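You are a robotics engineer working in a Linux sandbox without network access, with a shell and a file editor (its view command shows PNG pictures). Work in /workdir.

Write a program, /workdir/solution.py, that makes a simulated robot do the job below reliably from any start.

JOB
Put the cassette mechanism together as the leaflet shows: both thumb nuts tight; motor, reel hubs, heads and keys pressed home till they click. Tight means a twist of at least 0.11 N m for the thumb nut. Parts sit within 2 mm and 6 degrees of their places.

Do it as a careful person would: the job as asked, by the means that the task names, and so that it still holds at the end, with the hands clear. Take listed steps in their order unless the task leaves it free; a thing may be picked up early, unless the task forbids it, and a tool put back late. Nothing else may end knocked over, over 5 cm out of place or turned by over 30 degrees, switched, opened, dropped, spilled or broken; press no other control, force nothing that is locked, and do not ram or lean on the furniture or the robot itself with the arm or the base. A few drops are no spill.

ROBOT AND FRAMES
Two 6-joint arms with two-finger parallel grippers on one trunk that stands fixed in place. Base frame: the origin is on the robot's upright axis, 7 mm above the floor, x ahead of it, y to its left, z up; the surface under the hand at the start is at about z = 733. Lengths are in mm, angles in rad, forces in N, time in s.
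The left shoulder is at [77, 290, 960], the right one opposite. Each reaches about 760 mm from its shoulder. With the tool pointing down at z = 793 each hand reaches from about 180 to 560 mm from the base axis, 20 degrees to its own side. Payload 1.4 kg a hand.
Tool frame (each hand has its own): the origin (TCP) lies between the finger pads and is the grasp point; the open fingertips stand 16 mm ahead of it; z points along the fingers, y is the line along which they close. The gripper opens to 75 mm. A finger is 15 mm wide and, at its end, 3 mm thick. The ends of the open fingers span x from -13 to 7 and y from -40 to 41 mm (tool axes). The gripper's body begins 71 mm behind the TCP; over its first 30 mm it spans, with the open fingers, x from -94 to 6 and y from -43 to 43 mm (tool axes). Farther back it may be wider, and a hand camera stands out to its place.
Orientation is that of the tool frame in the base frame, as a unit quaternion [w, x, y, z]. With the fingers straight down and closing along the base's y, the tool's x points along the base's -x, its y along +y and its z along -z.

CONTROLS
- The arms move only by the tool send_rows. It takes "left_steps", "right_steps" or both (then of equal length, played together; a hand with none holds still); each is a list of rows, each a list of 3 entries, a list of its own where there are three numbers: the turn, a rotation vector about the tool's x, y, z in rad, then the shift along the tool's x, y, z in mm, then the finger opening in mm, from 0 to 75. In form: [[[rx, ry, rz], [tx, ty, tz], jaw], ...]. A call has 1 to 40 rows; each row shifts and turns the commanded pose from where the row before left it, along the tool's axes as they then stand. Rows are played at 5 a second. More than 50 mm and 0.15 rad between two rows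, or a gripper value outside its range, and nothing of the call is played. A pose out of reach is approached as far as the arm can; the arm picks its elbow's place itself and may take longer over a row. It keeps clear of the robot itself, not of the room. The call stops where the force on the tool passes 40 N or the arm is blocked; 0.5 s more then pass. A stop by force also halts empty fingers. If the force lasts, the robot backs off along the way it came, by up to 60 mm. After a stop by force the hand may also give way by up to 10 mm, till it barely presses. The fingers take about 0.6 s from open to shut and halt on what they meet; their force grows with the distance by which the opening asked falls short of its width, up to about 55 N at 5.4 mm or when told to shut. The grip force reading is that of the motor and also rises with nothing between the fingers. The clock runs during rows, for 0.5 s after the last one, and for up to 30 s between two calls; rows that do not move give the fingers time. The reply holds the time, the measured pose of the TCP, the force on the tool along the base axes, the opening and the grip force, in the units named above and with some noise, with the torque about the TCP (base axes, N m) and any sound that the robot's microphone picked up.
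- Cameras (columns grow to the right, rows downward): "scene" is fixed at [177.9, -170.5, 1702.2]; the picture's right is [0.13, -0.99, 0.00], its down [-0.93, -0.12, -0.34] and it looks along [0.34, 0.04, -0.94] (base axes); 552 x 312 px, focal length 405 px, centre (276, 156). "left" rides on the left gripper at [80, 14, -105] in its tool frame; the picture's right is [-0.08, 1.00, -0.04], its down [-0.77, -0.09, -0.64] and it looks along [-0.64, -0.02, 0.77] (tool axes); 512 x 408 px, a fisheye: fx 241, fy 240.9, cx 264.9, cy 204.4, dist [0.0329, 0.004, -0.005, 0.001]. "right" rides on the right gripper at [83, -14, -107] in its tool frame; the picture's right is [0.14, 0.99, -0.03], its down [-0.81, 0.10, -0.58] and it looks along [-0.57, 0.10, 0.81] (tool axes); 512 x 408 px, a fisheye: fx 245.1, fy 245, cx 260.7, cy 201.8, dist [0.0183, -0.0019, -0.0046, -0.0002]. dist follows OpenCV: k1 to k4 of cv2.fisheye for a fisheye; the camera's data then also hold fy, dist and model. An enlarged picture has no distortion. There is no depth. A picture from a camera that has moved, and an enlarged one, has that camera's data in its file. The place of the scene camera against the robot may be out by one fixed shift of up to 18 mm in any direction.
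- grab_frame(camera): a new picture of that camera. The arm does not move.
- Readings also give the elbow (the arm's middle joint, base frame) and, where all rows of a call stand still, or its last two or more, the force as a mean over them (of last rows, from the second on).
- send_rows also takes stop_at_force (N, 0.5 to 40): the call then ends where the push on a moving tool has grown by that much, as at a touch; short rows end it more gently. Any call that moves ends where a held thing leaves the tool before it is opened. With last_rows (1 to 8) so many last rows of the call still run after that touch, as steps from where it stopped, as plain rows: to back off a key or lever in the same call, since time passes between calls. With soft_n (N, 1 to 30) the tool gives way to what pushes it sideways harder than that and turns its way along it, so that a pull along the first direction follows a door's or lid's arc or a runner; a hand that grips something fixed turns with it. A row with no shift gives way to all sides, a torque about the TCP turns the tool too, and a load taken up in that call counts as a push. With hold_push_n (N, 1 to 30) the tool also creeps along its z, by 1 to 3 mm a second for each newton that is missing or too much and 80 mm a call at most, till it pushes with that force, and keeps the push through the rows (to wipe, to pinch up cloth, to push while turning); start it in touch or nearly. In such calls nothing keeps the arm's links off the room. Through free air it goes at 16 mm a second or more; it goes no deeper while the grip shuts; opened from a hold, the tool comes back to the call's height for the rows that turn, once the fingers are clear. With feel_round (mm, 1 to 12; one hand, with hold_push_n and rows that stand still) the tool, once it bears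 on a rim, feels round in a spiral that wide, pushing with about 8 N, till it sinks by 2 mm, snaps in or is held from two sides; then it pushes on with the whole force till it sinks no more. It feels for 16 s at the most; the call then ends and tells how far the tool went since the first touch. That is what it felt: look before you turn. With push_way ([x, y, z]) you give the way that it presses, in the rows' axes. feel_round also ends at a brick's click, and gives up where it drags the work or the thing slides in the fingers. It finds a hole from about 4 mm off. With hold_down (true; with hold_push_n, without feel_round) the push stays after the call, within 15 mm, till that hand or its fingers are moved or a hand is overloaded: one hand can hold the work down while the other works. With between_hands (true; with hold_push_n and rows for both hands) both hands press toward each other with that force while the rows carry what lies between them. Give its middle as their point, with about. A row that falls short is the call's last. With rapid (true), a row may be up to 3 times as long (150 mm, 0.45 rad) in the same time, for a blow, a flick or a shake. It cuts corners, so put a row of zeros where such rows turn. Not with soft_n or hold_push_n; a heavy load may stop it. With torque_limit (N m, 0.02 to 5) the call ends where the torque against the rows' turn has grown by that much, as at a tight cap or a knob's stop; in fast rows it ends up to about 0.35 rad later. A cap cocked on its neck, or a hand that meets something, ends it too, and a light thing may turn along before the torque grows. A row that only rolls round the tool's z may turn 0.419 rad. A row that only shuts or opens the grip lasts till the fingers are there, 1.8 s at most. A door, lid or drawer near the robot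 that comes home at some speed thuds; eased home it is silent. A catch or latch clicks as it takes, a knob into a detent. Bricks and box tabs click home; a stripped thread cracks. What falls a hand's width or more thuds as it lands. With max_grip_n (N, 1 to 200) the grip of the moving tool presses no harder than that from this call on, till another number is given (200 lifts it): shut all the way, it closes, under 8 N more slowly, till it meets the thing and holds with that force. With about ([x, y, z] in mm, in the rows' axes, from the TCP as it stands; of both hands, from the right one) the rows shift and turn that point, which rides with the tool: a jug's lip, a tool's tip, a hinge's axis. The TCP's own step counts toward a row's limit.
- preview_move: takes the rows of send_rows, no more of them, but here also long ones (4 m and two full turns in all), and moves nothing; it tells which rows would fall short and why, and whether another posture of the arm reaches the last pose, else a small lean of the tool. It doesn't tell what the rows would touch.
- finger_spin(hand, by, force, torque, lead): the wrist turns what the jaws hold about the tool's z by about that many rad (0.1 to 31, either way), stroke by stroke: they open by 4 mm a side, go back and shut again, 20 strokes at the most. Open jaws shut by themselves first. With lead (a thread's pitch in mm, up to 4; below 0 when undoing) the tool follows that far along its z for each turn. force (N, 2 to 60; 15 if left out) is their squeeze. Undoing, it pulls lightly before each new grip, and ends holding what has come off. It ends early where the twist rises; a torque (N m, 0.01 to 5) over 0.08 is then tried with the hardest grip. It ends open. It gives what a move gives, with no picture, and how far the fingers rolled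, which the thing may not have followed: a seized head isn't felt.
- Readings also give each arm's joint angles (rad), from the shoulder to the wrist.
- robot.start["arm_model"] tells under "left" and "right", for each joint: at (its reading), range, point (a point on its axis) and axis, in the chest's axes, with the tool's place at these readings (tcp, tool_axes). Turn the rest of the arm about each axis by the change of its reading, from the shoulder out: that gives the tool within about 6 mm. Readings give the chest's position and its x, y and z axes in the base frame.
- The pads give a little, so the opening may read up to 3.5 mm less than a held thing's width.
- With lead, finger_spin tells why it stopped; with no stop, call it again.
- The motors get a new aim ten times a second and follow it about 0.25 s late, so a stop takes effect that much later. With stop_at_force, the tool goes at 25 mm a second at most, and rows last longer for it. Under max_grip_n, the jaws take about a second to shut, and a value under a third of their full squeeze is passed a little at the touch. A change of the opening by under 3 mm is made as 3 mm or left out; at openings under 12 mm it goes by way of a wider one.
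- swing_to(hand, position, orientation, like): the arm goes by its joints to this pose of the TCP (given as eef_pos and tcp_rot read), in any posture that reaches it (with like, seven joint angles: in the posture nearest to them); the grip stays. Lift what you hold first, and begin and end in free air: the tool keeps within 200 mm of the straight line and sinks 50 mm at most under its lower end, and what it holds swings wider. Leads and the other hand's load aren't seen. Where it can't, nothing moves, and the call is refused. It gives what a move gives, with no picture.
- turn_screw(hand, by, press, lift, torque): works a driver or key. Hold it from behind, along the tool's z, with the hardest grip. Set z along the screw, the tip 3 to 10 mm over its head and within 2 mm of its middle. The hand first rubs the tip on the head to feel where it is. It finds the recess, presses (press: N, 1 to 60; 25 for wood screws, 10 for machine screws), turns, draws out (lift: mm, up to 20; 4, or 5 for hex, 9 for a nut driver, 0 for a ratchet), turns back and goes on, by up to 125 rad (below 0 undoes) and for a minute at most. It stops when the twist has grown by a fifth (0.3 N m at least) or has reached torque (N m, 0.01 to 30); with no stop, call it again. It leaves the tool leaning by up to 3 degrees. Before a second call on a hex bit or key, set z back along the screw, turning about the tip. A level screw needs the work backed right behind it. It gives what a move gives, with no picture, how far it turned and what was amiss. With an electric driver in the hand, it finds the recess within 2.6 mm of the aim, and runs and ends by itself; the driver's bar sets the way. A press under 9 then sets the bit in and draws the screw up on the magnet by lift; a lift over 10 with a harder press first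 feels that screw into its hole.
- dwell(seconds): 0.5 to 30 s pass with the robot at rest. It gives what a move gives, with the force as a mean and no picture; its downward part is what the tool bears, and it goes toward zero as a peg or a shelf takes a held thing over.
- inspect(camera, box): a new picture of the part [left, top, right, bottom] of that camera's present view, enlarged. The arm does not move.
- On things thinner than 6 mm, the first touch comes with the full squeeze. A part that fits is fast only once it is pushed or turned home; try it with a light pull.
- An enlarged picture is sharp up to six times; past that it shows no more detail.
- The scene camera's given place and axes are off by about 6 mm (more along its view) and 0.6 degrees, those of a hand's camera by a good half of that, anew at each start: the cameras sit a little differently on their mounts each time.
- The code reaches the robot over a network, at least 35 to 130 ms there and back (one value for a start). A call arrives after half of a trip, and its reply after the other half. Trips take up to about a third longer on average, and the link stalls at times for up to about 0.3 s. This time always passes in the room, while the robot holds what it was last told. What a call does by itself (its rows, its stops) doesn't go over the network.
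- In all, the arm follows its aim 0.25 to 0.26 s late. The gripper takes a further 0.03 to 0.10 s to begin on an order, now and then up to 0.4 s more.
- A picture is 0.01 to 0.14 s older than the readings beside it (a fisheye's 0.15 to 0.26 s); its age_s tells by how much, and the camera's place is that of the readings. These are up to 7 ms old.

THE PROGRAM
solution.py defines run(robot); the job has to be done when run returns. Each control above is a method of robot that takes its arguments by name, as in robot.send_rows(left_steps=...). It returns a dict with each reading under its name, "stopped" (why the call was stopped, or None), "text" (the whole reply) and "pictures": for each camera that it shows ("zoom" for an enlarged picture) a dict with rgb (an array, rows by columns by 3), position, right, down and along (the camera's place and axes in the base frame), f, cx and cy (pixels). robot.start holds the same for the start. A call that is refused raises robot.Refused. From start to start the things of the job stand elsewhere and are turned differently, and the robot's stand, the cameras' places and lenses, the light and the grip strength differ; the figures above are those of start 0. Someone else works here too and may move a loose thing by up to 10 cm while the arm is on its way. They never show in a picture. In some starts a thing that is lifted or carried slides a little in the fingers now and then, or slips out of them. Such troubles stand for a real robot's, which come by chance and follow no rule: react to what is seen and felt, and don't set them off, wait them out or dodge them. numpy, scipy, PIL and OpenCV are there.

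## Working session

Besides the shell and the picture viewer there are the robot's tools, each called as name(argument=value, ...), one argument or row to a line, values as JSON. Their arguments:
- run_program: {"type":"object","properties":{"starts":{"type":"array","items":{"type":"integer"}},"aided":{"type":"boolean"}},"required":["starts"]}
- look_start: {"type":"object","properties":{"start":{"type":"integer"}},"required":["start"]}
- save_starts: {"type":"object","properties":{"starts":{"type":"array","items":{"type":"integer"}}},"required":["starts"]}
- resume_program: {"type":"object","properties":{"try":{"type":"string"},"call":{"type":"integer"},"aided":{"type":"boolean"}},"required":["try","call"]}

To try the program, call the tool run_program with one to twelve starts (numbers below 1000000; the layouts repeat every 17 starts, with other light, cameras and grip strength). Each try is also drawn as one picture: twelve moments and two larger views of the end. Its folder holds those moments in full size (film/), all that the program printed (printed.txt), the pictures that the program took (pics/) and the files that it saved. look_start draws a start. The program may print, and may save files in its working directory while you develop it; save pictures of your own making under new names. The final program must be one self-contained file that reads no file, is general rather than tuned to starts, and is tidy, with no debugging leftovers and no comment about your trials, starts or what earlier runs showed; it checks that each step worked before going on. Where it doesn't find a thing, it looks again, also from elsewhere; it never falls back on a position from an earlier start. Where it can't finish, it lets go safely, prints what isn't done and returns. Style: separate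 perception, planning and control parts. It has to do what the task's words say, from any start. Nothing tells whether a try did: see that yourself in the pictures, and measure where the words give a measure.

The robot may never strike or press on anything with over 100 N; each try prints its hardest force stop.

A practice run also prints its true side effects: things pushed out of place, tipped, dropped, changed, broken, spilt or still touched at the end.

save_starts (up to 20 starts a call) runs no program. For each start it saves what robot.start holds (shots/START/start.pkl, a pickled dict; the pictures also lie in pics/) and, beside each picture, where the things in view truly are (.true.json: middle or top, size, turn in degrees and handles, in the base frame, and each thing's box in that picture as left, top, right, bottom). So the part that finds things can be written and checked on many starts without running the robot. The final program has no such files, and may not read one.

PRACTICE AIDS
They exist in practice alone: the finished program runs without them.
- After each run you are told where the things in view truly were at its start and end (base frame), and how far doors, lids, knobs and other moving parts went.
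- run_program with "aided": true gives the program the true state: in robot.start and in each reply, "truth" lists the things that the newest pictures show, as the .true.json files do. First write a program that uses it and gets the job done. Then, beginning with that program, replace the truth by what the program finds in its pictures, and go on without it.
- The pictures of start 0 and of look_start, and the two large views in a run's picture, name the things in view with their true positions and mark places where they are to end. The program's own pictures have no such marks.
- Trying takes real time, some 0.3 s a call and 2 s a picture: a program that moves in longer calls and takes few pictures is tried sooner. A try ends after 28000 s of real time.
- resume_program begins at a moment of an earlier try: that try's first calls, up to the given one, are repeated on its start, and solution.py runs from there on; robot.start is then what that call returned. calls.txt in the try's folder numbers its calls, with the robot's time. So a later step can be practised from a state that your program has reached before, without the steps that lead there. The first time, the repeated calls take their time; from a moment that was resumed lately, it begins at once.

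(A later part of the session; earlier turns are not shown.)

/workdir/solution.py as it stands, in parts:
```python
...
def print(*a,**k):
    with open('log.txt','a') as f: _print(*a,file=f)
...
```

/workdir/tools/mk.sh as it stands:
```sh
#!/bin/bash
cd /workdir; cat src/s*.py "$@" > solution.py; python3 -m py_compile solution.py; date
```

```bash
cd /workdir && for s in 220 186; do grep -n -A28 "EARLY" runs/051_start$s/log.txt | cut -c1-170 | head -60; done; grep -B12 -A6 "out of reach" runs/051_start206/log.txt | cut -c1-190; grep -B12 -A6 "made out in the fingers" runs/051_start186/log.txt | cut -c1-190
```

```text
75:#143 t=371 cpu=202 ===== EARLY play key
76-#143 t=371 cpu=212 FETCH ('right', np.float32(20.0), np.float64(7.0), True, array([ 37., -22., -51.]))
77-#144 t=401 cpu=212    fingers 28.5 -> 28.2 [0.2 0.3 1.7]
78-#147 t=406 cpu=212    lying 0.88 [ 0.7 -0.9 -0.5] [-0.  0. -0.]
79-#148 t=410 cpu=212    desc [1.8 2.2 0.3] Fz -0.2
80-#149 t=414 cpu=212    desc [-0.2 -0.6  0.9] Fz 0.4
81-#150 t=414 cpu=213    lying 0.82 [ 0.2 -0.4  0.3] [-0. -0. -0.]
82-#151 t=417 cpu=213    desc [ 1.2  0.9 -0. ] Fz 0.0
83-#152 t=417 cpu=213    lying 0.88 [-0.1  0.4 -0.5] [0. 0. 0.]
84-#153 t=421 cpu=213    desc [-0.3  1.8  0.7] Fz -3.0
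85-#154 t=421 cpu=213    lying 0.79 [-1.9  1.3  0.3] [-0.  0. -0.]
86-#155 t=423 cpu=213    sink [ 1.5 -1.5 -1. ] F [1.2 0.6 0. ]
87-#156 t=424 cpu=213    fingers 21.5 -> 21.6 [0.5 0.1 0.1]
88-#157 t=426 cpu=213    fingers 0 -> 18.9 [1.2 0.1 2.7]
89-#157 t=426 cpu=213    nearness 0 grip 52.3
90-#159 t=428 cpu=213    held 0.88 [ 0.9 -0.8  0.1] [ -1.  -4. -14.]
91-#162 t=435 cpu=213    sink [ 0.9  0.4 -4.1] F [-1.3 -0.3  2.9]
92-#164 t=438 cpu=213    fingers 25.4 -> 25.8 [-0.1 -0.2 -0.1]
93-#165 t=440 cpu=225 FETCH ('left', np.float32(14.1), np.float64(3.8), True, array([-29.,  -9., -48.]))
94:#165 t=440 cpu=225 ===== EARLY pinch roller
95-#165 t=440 cpu=235 FETCH ('left', np.float32(14.2), np.float64(2.3), False, array([  6.,  -9., -46.]))
96-#166 t=463 cpu=235    fingers 22.7 -> 22.8 [-0.1 -1.8 -0. ]
97-#170 t=475 cpu=236    lying 0.92 [ 1.9 -3.4  0.5] [-0.  1. -0.]
98-#171 t=478 cpu=236    desc [0.1 1.2 0.6] Fz 1.0
99-#172 t=478 cpu=236    lying 0.93 [0.6 0.2 0.1] [-0.  0. -0.]
100-#173 t=482 cpu=236    desc [0.3 1.3 0.6] Fz 0.7
101-#174 t=482 cpu=236    lying 0.87 [-0.7 -0.3 -0.4] [ 0. -0. -0.]
102-#175 t=483 cpu=236    fingers 0 -> 12.6 [ 1.1 -0.8 -1. ]
103-#175 t=483 cpu=236    nearness 0 grip 57.0
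104-#177 t=485 cpu=236    held 0.88 [-0.1 -0.1  0.9] [ 0. -0. -0.]
105-#180 t=493 cpu=236    sink [ 0.2 -0.3 -4.8] F [-3.  -0.4  4.3]
106-#182 t=495 cpu=236    fingers 19.1 -> 18.6 [-1.9 -0.4 -0.2]
107-#183 t=497 cpu=246 FETCH ('left', np.float32(10.0), np.float64(0.6), False, array([-51.,   0., -53.]))
108-#183 t=497 cpu=247 ===== 0 reel gear
109-#183 t=497 cpu=247 PLAN reel gear [421.55 364.85 738.58] ('left', np.float64(10.8), np.float64(20.8), 'cost', np.float64(2.5), 'tilt', -7, None)
110-#184 t=509 cpu=247    fingers 20.8 -> 21.6 [1.  0.2 0.9]
111-#187 t=517 cpu=247    lying 0.81 [ 2.2 -0.2 -1. ] [-0.  0. -0.]
112-#188 t=520 cpu=247    desc [-0.8  0.5 -1.2] Fz 1.1
113-#189 t=520 cpu=248    lying 0.85 [-0.2  0.2  0.1] [0. 0. 0.]
114-#190 t=524 cpu=248    desc [-0.5 -0.6  0.3] Fz 0.5
115-#191 t=524 cpu=248    lying 0.84 [ 0.3 -0.4 -0.1] [0. 0. 0.]
116-#192 t=525 cpu=248    fingers 0 -> 9.0 [-0.6  0.3 -0.9]
117-#192 t=525 cpu=248    nearness 0 grip 57.3
118-#194 t=527 cpu=248    held 0.83 [-0.6 -0.1  0.2] [-0.  0. -0.]
119-#198 t=537 cpu=249    seat 0.77 ch [-0.3  1.4 -0.4] OFF [ 0.48  2.53 32.31] [ 0.3 -0.6  0.1]
120-#199 t=540 cpu=250    desc [ 1.4 -1.   2.3] Fz 1.6
121-#200 t=543 cpu=250    desc [-0.5 -0.1 -2.2] Fz 0.9
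122-#201 t=544 cpu=250    sink [ 0.7  0.3 -2.9] F [ 1.7 -0.6  0.3]
68:#134 t=349 cpu=178 ===== EARLY pinch roller
69-#134 t=349 cpu=189 FETCH ('left', np.float32(14.2), np.float64(3.0), False, array([  2., -12., -44.]))
70-#135 t=373 cpu=189    fingers 22.7 -> 22.9 [-0.5 -0.3 -0.5]
71-#139 t=386 cpu=190    lying 0.78 [-2.3 -0.2  0. ] [-0.  0.  0.]
72-#140 t=389 cpu=190    desc [-0.   0.9 -0.6] Fz 0.6
73-#141 t=389 cpu=190    lying 0.75 [-0.4 -1.  -0.1] [ 0.  0. -0.]
74-#142 t=393 cpu=190    desc [0.3 0.7 0. ] Fz -0.1
75-#143 t=393 cpu=190    lying 0.71 [-0.5 -0.1 -0.1] [-0. -0.  0.]
76-#144 t=394 cpu=190    fingers 0 -> 12.6 [ 1.7 -2.1  0.2]
77-#144 t=394 cpu=190    nearness 0 grip 57.2
78-#146 t=396 cpu=190    held 0.88 [-0.3 -0.6  1.3] [ 2.  2. -3.]
79-#149 t=404 cpu=190    sink [ 0.1 -0.3 -2.1] F [-1.4  0.1  4.6]
80-#151 t=406 cpu=190    fingers 19.1 -> 18.7 [-2.4 -1.  -1.3]
81-#152 t=408 cpu=202 FETCH ('right', np.float32(20.3), np.float64(3.1), False, array([ 32., -13., -53.]))
82-#152 t=408 cpu=203 ===== 0 reel gear
83-#152 t=408 cpu=204 PLAN reel gear [422.03 365.37 737.86] ('left', np.float64(10.8), np.float64(20.8), 'cost', np.float64(2.5), 'tilt', -7, None)
84-#153 t=422 cpu=204    fingers 20.8 -> 21.6 [0.  0.3 0.1]
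85-#156 t=430 cpu=204    lying 0.79 [-0.3  0.  -3.4] [0. 0. 0.]
86-#157 t=433 cpu=204    desc [-1.  -0.6 -0.5] Fz 1.0
87-#158 t=433 cpu=205    lying 0.79 [-0.2 -0.   0.2] [ 0. -0.  0.]
88-#159 t=437 cpu=205    desc [-0.1  0.1  0.2] Fz 0.9
89-#160 t=437 cpu=205    lying 0.81 [-0.2  0.1  0.3] [-0. -0. -0.]
90-#161 t=439 cpu=205    fingers 0 -> 8.8 [-0.4 -0.1 -0.5]
91-#161 t=439 cpu=205    nearness 0 grip 57.1
92-#163 t=440 cpu=205    held 0.78 [ 0.1 -0.  -0.5] [0. 0. 0.]
93-#165 t=450 cpu=205    descFREE [-2.5  1.1 -6.6] Fz 0.7
94-#167 t=450 cpu=206    seat 0.74 ch [-0.4 -0.2 -0. ] OFF [-0.93  3.17 27.36] [ 0.1 -0.7 -0.1]
95-#168 t=454 cpu=206    desc [ 0.9 -0.2  1.2] Fz 0.5
96-#169 t=455 cpu=206    sink [-0.1 -0.2 -4.2] F [ 1.3 -0.4  1. ]
#325 t=674 cpu=232    sink [-0.5  0.1 -7.8] F [-0.7 -0.9  0.6]
#327 t=674 cpu=233    seat 0.75 ch [-0.   0.1  0.2] OFF [ 0.07 -0.12  4.88] [-0.3  0.1 -0.1]
#330 t=678 cpu=233    fingers 10.0 -> 9.0 [-0.1 -0.1 -0.1]
#332 t=680 cpu=234    lying 0.86 [-0.2 -0.7  2.8] [-1. -0.  0.]
#333 t=680 cpu=235    seat 0.73 ch [ 0.2 -0.8  0.3] OFF [-0.04 -0.13 -1.08] [ 1.  -0.  -0.1]
#333 t=680 cpu=235    CHECK proud -1.33 fast False truth [[468.0, 66.0, 772.0]]
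deck plate: fitted
#333 t=680 cpu=235 ===== 7 thumb nut
#333 t=680 cpu=235 PLAN thumb nut [ 296.18 -145.59  739.48] ('left', np.float64(18.1), np.float64(28.1), 'cost', np.float64(1.9), 'tilt', -7, None)
#334 t=684 cpu=235    fingers 28.1 -> 28.1 [ 1.3 -1.2  2.8]
#336 t=690 cpu=235    descFREE [ 1.6 -1.3  4.2] Fz -0.1
#337 t=690 cpu=236    lying 0.79 [-1.   2.8  0.4] [-1.  1. -0.]
   #338 REPLY None ["left hand out of reach, approached as far as the arm can: row 11 (row 11: the arm would meet the robot's body; short by 3.0 mm and 0.0 rad)"]
thumb nut: the left arm was stopped: out of reach; trying again
#342 t=705 cpu=237   spot [ 615. -307.  745.] thumb nut 0.8 up [0. 0. 1.] (array([3.16, 2.09, 1.14]), 0)
#342 t=705 cpu=237 PLAN thumb nut [ 617.16 -304.89  739.52] ('right', np.float64(18.1), np.float64(28.1), 'cost', np.float64(2.2), 'tilt', 30, None)
#343 t=708 cpu=237    fingers 28.1 -> 28.1 [1.2 0.2 0.6]
#345 t=714 cpu=237    descFREE [ 1.1 -0.3  4.5] Fz 0.6
#346 t=714 cpu=237    lying 0.81 [-0.3 -1.7  0.1] [ 0. -0. -0.]
#347 t=718 cpu=238    desc [-1.3  0.1  0.1] Fz 3.2
wind key: fitted
#1036 t=2211 cpu=559 ===== 16 play key
#1038 t=2216 cpu=560   spot [746. -79. 745.] play key 0.71 up [-0. -0.  1.] (array([ 0.67, -0.38, -1.46]), 0)
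#1038 t=2216 cpu=560 PLAN play key [748.67 -79.38 737.65] None
#1038 t=2216 cpu=569 FETCH ('right', np.float32(20.2), np.float64(3.5), False, array([ 31., -16., -53.]))
#1039 t=2227 cpu=569    fingers 28.7 -> 29.2 [-1.6 -0.6 -5.5]
#1042 t=2232 cpu=569    lying 0.85 [-0.2  0.8  0.4] [-0.  0. -0.]
#1043 t=2235 cpu=569    desc [ 0.3  0.9 -0.5] Fz 0.6
#1044 t=2235 cpu=570    lying 0.8 [-0.1  0.6 -0. ] [-0. -0.  0.]
#1045 t=2237 cpu=570    fingers 0 -> 18.7 [4.5 1.1 6.9]
#1045 t=2237 cpu=570    nearness 0 grip 56.8
#1047 t=2239 cpu=570    held 0.22 [-5.4 -1.  -3.6] [  5.   6. -12.]
play key: the play key can't be made out in the fingers; trying again
#1052 t=2250 cpu=570    sink [ 0.4 -0.1 -7. ] F [-0.7 -0.8  1.2]
#1054 t=2252 cpu=570    fingers 25.2 -> 24.8 [-0.6 -0.2 -0.5]
#1057 t=2258 cpu=571   spot [423. -33. 745.] play key 0.78 up [ 0.01 -0.    1.  ] (array([ 0.35,  0.17, -1.31]), 0)
#1057 t=2258 cpu=571 PLAN play key [422.36 -30.79 737.8 ] ('right', np.float64(19.7), np.float64(29.7), 'cost', np.float64(1.0), 'tilt', 8, None)
#1058 t=2260 cpu=571    fingers 29.7 -> 29.8 [-0.8 -0.1 -0.2]
#1061 t=2266 cpu=571    lying 0.74 [-0.1  0.6 -0.7] [-0.  0.  0.]
```

```bash
cd /workdir && tools/mk.sh && python3 - <<'EOF'
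import ast,re,collections
src=open('solution.py').read(); t=ast.parse(src)
names=collections.Counter(re.findall(r'[A-Za-z_]\w*',re.sub(r'#.*','',src)))
for n in ast.walk(t):
    if isinstance(n,(ast.FunctionDef,ast.ClassDef)) and names[n.name]<2: print('unused def',n.name,n.lineno)
    if isinstance(n,ast.Name) and isinstance(n.ctx,ast.Store) and names[n.id]<2: print('unused name',n.id,n.lineno)
    if isinstance(n,ast.Attribute) and isinstance(n.ctx,ast.Store) and names[n.attr]<2: print('unused attr',n.attr,n.lineno)
    if isinstance(n,ast.alias) and names[(n.asname or n.name)]<2: print('unused import',n.name)
    if isinstance(n,ast.FunctionDef):
        used={m.id for m in ast.walk(n) if isinstance(m,ast.Name) and isinstance(m.ctx,ast.Load)}
        for a in n.args.args:
            if a.arg not in used and a.arg!='self': print('unused arg',n.name,a.arg)
        for m in ast.walk(n):
            if isinstance(m,ast.Name) and isinstance(m.ctx,ast.Store) and m.id not in used and m.id!='_': print('unused local',n.name,m.id)
print(max(map(len,src.splitlines())),len(src.splitlines()))
EOF
grep -n -i -E "trial|start [0-9]|run [0-9]|debug|truth|open\(|pickle|earlier" solution.py; cat src/s10*.py src/s30*.py
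```

```text
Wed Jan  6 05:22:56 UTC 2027
unused def wrap 83
138 2721
1149:    """The fit of a round part, turned about its axis to head like an earlier frame."""
import contextlib
import copy
import itertools
from collections import Counter, namedtuple

import cv2
import numpy as np
from scipy.optimize import least_squares
from scipy.spatial import cKDTree
from scipy.spatial.transform import Rotation

# =====================================================================================
# GEOMETRY
# =====================================================================================

EX, EY, EZ = np.eye(3)
DEG = np.pi / 180


def unit(v):
    v = np.asarray(v, float)
    return v / (np.linalg.norm(v, axis=-1, keepdims=True) + 1e-12)


def rot(vector):
    """Rotation matrix of a rotation vector."""
    return cv2.Rodrigues(np.asarray(vector, float))[0]


def rotvec(matrix):
    return Rotation.from_matrix(matrix[..., :3, :3]).as_rotvec()


def pose(rotation=None, position=(0, 0, 0)):
    out = np.eye(4)
    if rotation is not None:
        out[:3, :3] = rotation
    out[:3, 3] = position
    return out


def shift(x, y=None, z=None):
    return pose(None, x if y is None else (x, y, z))


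def turn(vector, about=(0, 0, 0)):
    """The motion that turns by a rotation vector about a point."""
    rotation = rot(vector)
    return pose(rotation, about - rotation @ np.asarray(about, float))


def inv(frame):
    return pose(frame[:3, :3].T, -frame[:3, :3].T @ frame[:3, 3])


def apply(frame, points):
    return np.asarray(points, float) @ frame[:3, :3].T + frame[:3, 3]


def nudge(frame, step):
    """The frame after a step [turn, shift] along its own axes."""
    return frame @ pose(rot(step[:3]), step[3:6])


def step_between(frame, other):
    """The step [turn, shift], along the axes of frame, that leads to other."""
    change = inv(frame) @ other
    return np.r_[rotvec(change), change[:3, 3]]


def angle_between(a, b):
    return np.arccos(np.clip(np.dot(unit(a), unit(b)), -1, 1))


def swing(a, b):
    """The shortest rotation vector that takes direction a to direction b."""
    axis = np.cross(a, b)
    if np.linalg.norm(axis) < 1e-9:
        axis = np.cross(a, EX if abs(unit(a)[0]) < 0.9 else EY)
    return unit(axis) * angle_between(a, b)


def wrap(angle):
    return (angle + np.pi) % (2 * np.pi) - np.pi


def heading(vector):
    return np.arctan2(vector[1], vector[0])


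# =====================================================================================
# THE THINGS OF THE JOB, at full size. Chassis axes: x right, y to the back, z up, from the
# plate's top between the reel spindles. A part's origin is the middle of the face it sits on.
# =====================================================================================

SPINDLES = [(-21.25, 0), (21.25, 0)]
POSTS = [(-56, 8), (50, 16)]
CAM_PIN, IDLER_PIN, FLYWHEEL_PIN, ROLLER_PIN = (-42.05, -26.5), (48.3, -9.9), (80.05, -30.45), (30, -52)
MOTOR_RING = (91.75, 19.8)
HEAD_SLOTS = [(-30, -52), (0, -52)]
KEY_STEMS = [(-46 + 28 * k, -86) for k in range(4)]
CHASSIS_MIDDLE, CHASSIS_SIZE = np.array([19.9, -28.8, 0]), np.array([192, 140.5])
BOARD_MIDDLE, BOARD_SIZE = np.array([19.5, -57.5]), np.array([715, 301])
BOARD_TOP, TABLE_TOP, TABLE_FRONT = -8, -17, -258
LEAFLET_SIZE, LEAFLET_LEAN = np.array([420, 303]), 60 * DEG
NUT_PITCH = 0.8
DRAWN_KEYS = [(121 + 13.45 * k, 18.5) for k in range(4)]


def pin(at, bottom, top, radius=2.0, colour="steel"):
    return [drum(radius, bottom, top - 1.6, colour, at, sides=16),
            drum(radius, top - 1.6, top, colour, at, radius - 1, sides=16)]


def blade(at, bottom, top, colour):
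    return [loft(oblong(7.9, 2.8, at), bottom, top - 1.5, colour),
            loft(oblong(7.9, 2.8, at), top - 1.5, top, colour, oblong(7.4, 1.4, at))]


def chassis_solids():
    solids = [loft(oblong(*CHASSIS_SIZE, CHASSIS_MIDDLE[:2]), -5.4, -0.5, "black"),
              loft(oblong(84.2, 19.3, (0, -52.5), 2.4), 0, 8.1, "steel", style="smooth"),
              drum(17.6, 0, 7, "black", MOTOR_RING, sides=48), mark(circle(15.4, 48, MOTOR_RING), 7, "black")]
    solids += [mark(oblong(8.4, 3.2, at), 8.1, "black") for at in HEAD_SLOTS]
    for at in KEY_STEMS:
        solids += [loft(oblong(14, 14, at), 0, 3, "steel")] + blade(at, 3, 11.45, "steel")
    for at in SPINDLES:
        solids += pin(at, 0, 27.3)
    for at in (CAM_PIN, IDLER_PIN, FLYWHEEL_PIN):
        solids += pin(at, 0, 13.6)
    for at in POSTS:
        solids += [loft(circle(4.55, 6, at, np.pi / 6), 0, 14.75, "brass")] + pin(at, 14.75, 25.9, 2.35, "brass")
    return solids + pin(ROLLER_PIN, 8.1, 20.3)


def board_solids():
    solids = [loft(oblong(*BOARD_SIZE, BOARD_MIDDLE), TABLE_TOP, BOARD_TOP, "green"),
              loft(oblong(90, 30, (-214.5, -146)), BOARD_TOP, 2, "wood")]
    for signs in itertools.product((1, -1), repeat=2):
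        for size, at in (((16.3, 8.5), (85.85, 74.55)), ((8.5, 16.3), (100.26, 60.05))):
            solids.append(loft(oblong(*size, CHASSIS_MIDDLE[:2] + np.multiply(at, signs)), BOARD_TOP, -1.9, "wood"))
    for at in ((184.6, -30), (244.2, -30)):
        solids += [loft(oblong(16.3, 16.3, at, 2.4), BOARD_TOP, -1, "wood", style="smooth")]
    for at in ((-299, 27), (-227, 28), (-150, 28), (-289, -48), (-224, -48)):
        solids += pin(at, BOARD_TOP, -2.5, 1.8)
    return solids


def leaflet_solids():
    """The sheet and its drawings of the chassis. Axes: x right from the middle of its foot, y up the sheet."""
    drawing = np.array([[-183, 250.3], [-199.1, 207.4], [-121, 189.3], [-106.9, 235.7]])
    drawings = [drawing + (101.75 * k, 0) for k in range(4)] + [drawing + (203.2, -170.3)]
    sheet = oblong(*LEAFLET_SIZE, (0, LEAFLET_SIZE[1] / 2))
    return [mark(shape, 0, "black") for shape in [sheet, *drawings]] + top_view_solids()[:1]


def top_view_solids():
    """The leaflet's last drawing, which shows the keys from above."""
    return [mark(oblong(92.7, 66.8, (152.65, 46.1)), 0, "black")] + [mark(oblong(10.7, 9.7, at), 0, "white") for at in DRAWN_KEYS]


def toothed(count, root, tip, bottom, top, colour):
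    tooth = loft(np.array([[tip, -0.5], [tip, 0.5], [root - 0.3, 1], [root - 0.3, -1]]), bottom, top, colour)
    return [drum(root, bottom, top, colour, sides=2 * count)] + [
        moved(tooth, turn(2 * np.pi * k / count * EZ)) for k in range(count)]


def boss(bottom, colour):
    return [drum(5.5, bottom, 13.1, colour), mark(circle(2.2, 24), 13.1, "hole"), underside(circle(3.1, 24), 0, "hole")]


def gear_solids(count, colour, plain):
    radius = count / 2
    disc = [drum(radius + 0.55, 0, 3.5, colour)] if plain else toothed(count, radius + 0.1, radius + 1, 0, 3.5, colour)
    return disc + boss(3.5, colour)


def flywheel_solids():
    return [drum(27, 0, 6, "steel", sides=64)] + boss(6, "steel")


def deck_solids():
    holes = [circle(4.44, 24, at) for at in SPINDLES] + [circle(2.9, 24, at) for at in POSTS]
    return [loft(oblong(130, 58, (-3, -5), 4), 0, 2, "steel", style="smooth"),
            loft(oblong(25.6, 4.8, (0, 21.5)), 2, 10, "steel"),
            mark(oblong(14, 20, (0, -1)), 2, "orange")] + [mark(hole, 2, "hole") for hole in holes]


def nut_solids(plain):
    knurl = [drum(9.6, 3.2, 12, "brass")] if plain else toothed(20, 9.1, 10, 3.2, 12, "brass")
    return knurl + [drum(5, 0, 3.2, "brass"), mark(circle(2.74, 24), 12, "hole"), underside(circle(3.4, 24), 0, "hole")]


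def motor_solids():
    return [drum(15, 0, 22.2, "can", sides=48), drum(15, 22.2, 23.4, "can", upper=14, sides=48),
            mark(circle(13, 48), 23.4, "orange"), drum(4.5, 23.4, 25.8, "brass", upper=3.25),
            drum(3.25, 25.8, 28.4, "brass", upper=4.55)]


def hub_solids(plain):
    spline = loft(oblong(10.95, 1.87), 2, 11, "black", style="smooth")
    splines = [] if plain else [moved(spline, turn(k * np.pi / 3 * EZ)) for k in range(3)]
    return [drum(8.5, 0, 2, "black"), drum(5.1 if plain else 4.63, 2, 11, "black"), drum(4.63, 11, 12.8, "black"),
            drum(4.63, 12.8, 15, "black", upper=3), underside(circle(2.2, 24), 0, "hole")] + splines


def roller_solids():
    rings = [(circle(3.72, 24), "brass"), (circle(2.88, 24), "hole")]
    return [drum(7, 0, 11, "black")] + [f(ring, z, colour) for ring, colour in rings for f, z in ((mark, 11), (underside, 0))]


def head_solids(width, gap, colour):
    face = np.array([[-2, -6], [2, -6], [2, 3], [1, 5.3], [0, 6.05], [-1, 5.3], [-2, 3]]) * (width / 4, 1)
    return [loft(face, 0, 12, colour), mark(oblong(gap, 4.05, (0, 3.35)), 12, "black"),
            loft(oblong(8, 3.05), -5.08, 0, "brass"), loft(oblong(6.2, 1.2), -6, -5.08, "brass", oblong(8, 3.05))]


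def arrow(back, tip, width):
    return [[tip, 0], [back, width / 2], [back, -width / 2]]


def key_solids(colour, signs, ink="white"):
    return [loft(oblong(22, 20, corner=1.5), 0, 9, colour, style="smooth"), loft(oblong(22, 20), 9, 12.8, colour),
            loft(oblong(22, 20), 12.8, 14, colour, oblong(19.6, 17.6))] + [mark(sign, 14, ink) for sign in signs]


# The fingers close along an axis of the part, on opposite faces of a box (a flat one for a drum).
# flange: the radius to which the part widens under the box; within it, they have to stay above the box's foot.
Grip = namedtuple("Grip", "axis middle size flange", defaults=[0])


class Kind:
    """A sort of part. repeats: how often its looks repeat in one turn (0: always). stands: the
    directions, in its own axes, that may point down when it is set down; rests: others that may when it
    has fallen; lean: by how many degrees it may be let go askew and still fall onto the face meant."""

    HOLDS = {"motor": "click", "hub": "click", "head": "click", "key": "click", "nut": "thread"}

    def __init__(self, name, scale, solids, grips, repeats=0, plain=None, stands=(-EZ,), rests=(), lean=23):
        self.name, self.repeats, self.lean = name, repeats, lean
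        self.hold = self.HOLDS.get(name.split()[-1], "loose")
        self.round, self.colour = repeats not in (1, 2), solids[0].colour
        self.model = Model(solids, 0.6).scaled(scale)
        self.plain = Model(plain, 0.6).scaled(scale) if plain else self.model
        self.large, self.broad = self.model.radius > 40, self.model.radius > 24
        self.fiddly = self.model.radius < 14 and not self.round
        self.grips = [Grip(grip.axis, *(np.multiply(measure, scale) for measure in grip[1:])) for grip in grips]
        self.stands, self.rests = unit(stands), unit([*stands, *rests])
        count = 24 if self.round else repeats
        self.twins = np.array([turn(2 * np.pi * k / count * EZ) for k in range(count)])

    def resting(self, down, yaw, ground):
        """Its frame when it lies that way up, with its middle over a point of the ground."""
        frame = pose(rot(yaw * EZ) @ rot(swing(down, -EZ)), ground) @ shift(-self.model.middle)
        return shift(0, 0, ground[2] - self.foot(frame)) @ frame

    def foot(self, frame):
        return apply(frame, self.plain.corners)[:, 2].min()


def catalogue(scale):
    def ends(width, height):
        return Grip(2, (0, 0, height / 2), (width, width, height))

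    def gear(name, count, colour):
        grips = [Grip(1, (0, 0, 9), (0, 11, 8), count / 2 + 1), Grip(1, (0, 0, 1.7), (0, count + 1.4, 3.4))]
        return Kind(name, scale, gear_solids(count, colour, False), grips, count, gear_solids(count, colour, True),
                    stands=[-EZ, (9.5, 0, count / 2 - 4.8)], rests=[EZ], lean=60)

    def head(name, width, *looks):
        grips = [Grip(0, (0, -1.5, 6), (width, 9, 12)), Grip(1, (0, 0, 6), (0, 12, 12)), Grip(2, (0, 0, 3), (6, 1, 18))]
        return Kind(name, scale, head_solids(width, *looks), grips, 1, stands=[EX, -EX, -EY], rests=[EZ, EY])

    def key(name, repeats, *looks):
        grips = [Grip(0, (0, 0, 6.4), (22, 17, 12.8)), Grip(1, (0, 0, 6.4), (19, 20, 12.8))]
        return Kind(name, scale, key_solids(*looks), grips, repeats, stands=[-EZ, EX, -EX, EY, -EY], rests=[EZ])

    kinds = [
        gear("reel gear", 34, "white"), gear("idler gear", 18, "blue"), gear("cam gear", 28, "yellow"),
        Kind("motor", scale, motor_solids(), [Grip(1, (0, 0, 15), (0, 30, 14))], rests=[EX], lean=30),
        Kind("flywheel", scale, flywheel_solids(),
             [Grip(1, (0, 0, 9.5), (0, 11, 7), 27), Grip(1, (0, 0, 3), (0, 54, 6))], rests=[EZ, (7, 0, 21.5)], lean=50),
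        Kind("deck plate", scale, deck_solids(), [Grip(k, (0, 21.5, 6), (25.6, 4.8, 8), 70) for k in (0, 1)], 1, lean=0),
        Kind("thumb nut", scale, nut_solids(False), [Grip(1, (0, 0, 7.6), (0, 19.3, 8.8)), ends(7, 12)], 20, nut_solids(True),
             stands=[-EZ, EX], rests=[EZ]),
        Kind("reel hub", scale, hub_solids(False),
             [Grip(1, (0, 0, 7.9), (0, 10.3, 9.4), 8.5), Grip(1, (0, 0, 1), (0, 17, 2)), ends(4.5, 15)], 6,
             hub_solids(True), stands=[-EZ, (10.7, 0, 3.1)], lean=38),
        head("erase head", 10.15, 9.4, "maroon"), head("play head", 15, 3.1, "steel"),
        Kind("pinch roller", scale, roller_solids(), [Grip(1, (0, 0, 5.5), (0, 14, 11)), ends(10, 11)],
             stands=[-EZ, EX], lean=30),
        key("record key", 2, "red", [circle(4.03, 24)]), key("play key", 1, "green", [arrow(-3.68, 4.59, 9.28)]),
        key("wind key", 1, "steel", [arrow(-6.05, 0, 8.15), arrow(0, 6.05, 8.15)]),
        key("stop key", 2, "white", [oblong(7, 7)], "black")]
    return {kind.name: kind for kind in kinds}


# Where a part goes. depth: how far it has to go from where it first meets the seat; slack: how far off
# it may be there and still be guided in.
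Seat = namedtuple("Seat", "kind place depth slack")


def seats(key_order, scale):
    """The places of all parts, in the leaflet's order."""
    rows = [("reel gear", at, 0, 27.3, 1.9) for at in SPINDLES]
    rows += [("idler gear", IDLER_PIN, 0, 13.6, 1.9), ("cam gear", CAM_PIN, 0, 13.6, 1.9),
             ("motor", MOTOR_RING, 0, 7, 1.2), ("flywheel", FLYWHEEL_PIN, 0, 13.6, 1.9),
             ("deck plate", (0, 0), 14.75, 25.9, 1.5)]
    rows += [("thumb nut", at, 16.75, 25.9, 1.9) for at in POSTS]
    rows += [("reel hub", at, 17, 27.3, 1.5) for at in SPINDLES]
    rows += [(name, at, 8.1, 14.1, 1.2) for name, at in zip(("erase head", "play head"), HEAD_SLOTS)]
    rows += [("pinch roller", ROLLER_PIN, 8.1, 20.3, 1.9)]
    rows += [(name, at, 3.75, 11.45, 1.4) for name, at in zip(key_order, KEY_STEMS)][::-1]
    return [Seat(name, np.r_[at, foot] * scale, (entry - foot) * scale, slack)
            for name, at, foot, entry, slack in rows]


# A finger's sections in the tool's frame: z, x of the back edge, and y of the inner and outer faces.
FINGER = np.array([[15.2, -7.2, -0.08, 3.0], [-11.3, -29.1, 0.72, 7.73], [-38.8, -54.7, 2.6, 19.24]])
FINGER_FRONT = 6.5


def finger_model(opening):
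    solids = []
    for side in (1, -1):
        rings = [(np.array([[FINGER_FRONT, inner], [FINGER_FRONT, outer - 0.6], [FINGER_FRONT - 0.6, outer],
                            [back, outer], [back, inner]]) + (0, opening / 2))[::side] * (1, side)
                 for _, back, inner, outer in FINGER]
        solids += [loft(rings[k + 1], FINGER[k + 1, 0], FINGER[k, 0], "black", rings[k], "smooth") for k in (0, 1)]
    model = Model(solids, 0.7)
    return model.keeping((np.abs(model.tangents[:, 2]) > 0.1) | (model.points[:, 2] > 14))


def palm_model(opening):
    """What else of a gripper its camera can't see through: the fingers' roots and the body."""
    roots = [loft(oblong(102, 27, (-44, side * (opening / 2 + 15.5))), -58, -38, "black",
                  oblong(62, 18, (-24, side * (opening / 2 + 11))), "hidden") for side in (1, -1)]
    return Model(roots + [loft(oblong(100, 110, (-44, 0)), -101, -58, "black", style="hidden")])


class Part:
    """One part, where it was last seen. seat: what it has been put on or in, or None while it is loose;
    fast: whether it has clicked or is tight; home: whether it has been checked and needs no more work."""

    def __init__(self, kind, frame, likeness):
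        self.kind, self.frame, self.likeness = kind, frame, likeness
        self.seat, self.fast, self.home = None, False, False

    def doubt(self):
        self.likeness = 0.5

    def agrees_with(self, other):
        return (self.kind is other.kind and np.linalg.norm(self.middle - other.middle) < 5
                and angle_between(self.frame[:3, 2], other.frame[:3, 2]) < 15 * DEG)

    @property
    def sure(self):
        return self.likeness > 0.57

    @property
    def middle(self):
        return apply(self.frame, self.kind.model.middle)


class Bench:
    """What is known of the work: the board with the chassis, the leaflet and the parts."""

    def __init__(self, frame, scale, leaflet=None):
        self.frame, self.scale, self.leaflet = frame, scale, leaflet
        self.chassis = Model(chassis_solids(), 1.2).scaled(scale)
        self.board = Model(board_solids(), 3).scaled(scale)
        self.board_top, self.table_top = frame[2, 3] + scale * np.array([BOARD_TOP, TABLE_TOP])
        self.kinds = catalogue(scale)
        self.parts = []
        self.mishaps = []  # wherever something went wrong: the hand, the tool's frame, and how much it counts

    def slide(self, seen, share):
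        """Take the board, with all on it, to have slid a share of the way to where the chassis was seen."""
        step = step_between(self.frame, seen) * (0, 0, share, share, share, 0)
        motion = nudge(self.frame, step) @ inv(self.frame)
        for part in self.parts:
            if self.beyond_board(part.middle) < 0:
                part.frame = motion @ part.frame
        self.frame = motion @ self.frame

    def beyond_board(self, points):
        """How far the points lie outside the board's outline (below 0: inside)."""
        local = apply(inv(self.frame), points)[..., :2] - BOARD_MIDDLE * self.scale
        return (np.abs(local) - BOARD_SIZE * self.scale / 2).max(-1)

    def on_table(self, points):
        return apply(inv(self.frame), points)[..., 1] > TABLE_FRONT * self.scale

    def on_chassis(self, points):
        return (np.abs(apply(inv(self.frame), points) / self.scale - CHASSIS_MIDDLE)[..., :2] < CHASSIS_SIZE / 2).all(-1)

    def floors(self, point, radius):
        """The heights of the broad surfaces that lie within radius of a point."""
        middle = apply(inv(self.frame), point)[:2]
        ring = np.vstack([circle(share * radius, 8, middle) for share in (0.2, 1)]) / self.scale
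        tops = np.full(len(ring), float(TABLE_TOP))
        for solid in self.board.solids[:2] + self.chassis.solids[:1]:
            tops[((ring > solid.high.min(0)[:2]) & (ring < solid.high.max(0)[:2])).all(1)] = solid.high[0, 2]
        return self.frame[2, 3] + self.scale * np.unique(tops)

    def floating(self, kind, frame, eye):
        """How much nearer than it is a resting part seems to an eye, going by the floor under it."""
        middle = apply(frame, kind.model.middle)
        height = min(kind.foot(frame) - self.floors(middle, kind.model.radius), key=abs)
        slope, spread = unit(eye - middle)[2], 0.01 * np.linalg.norm(eye - middle)
        return height * slope / (slope ** 2 + (0.5 / spread) ** 2) if abs(height) < 2 + 1.5 * spread else 0.0

    def things(self, without=None, sure=False):
        """Model and frame of everything on the bench, but for one part or the chassis."""
        return [(model, self.frame) for model in (self.board, self.chassis) if model is not without] + [
            (part.kind.plain, part.frame) for part in self.parts if part is not without and part.sure >= sure]
```

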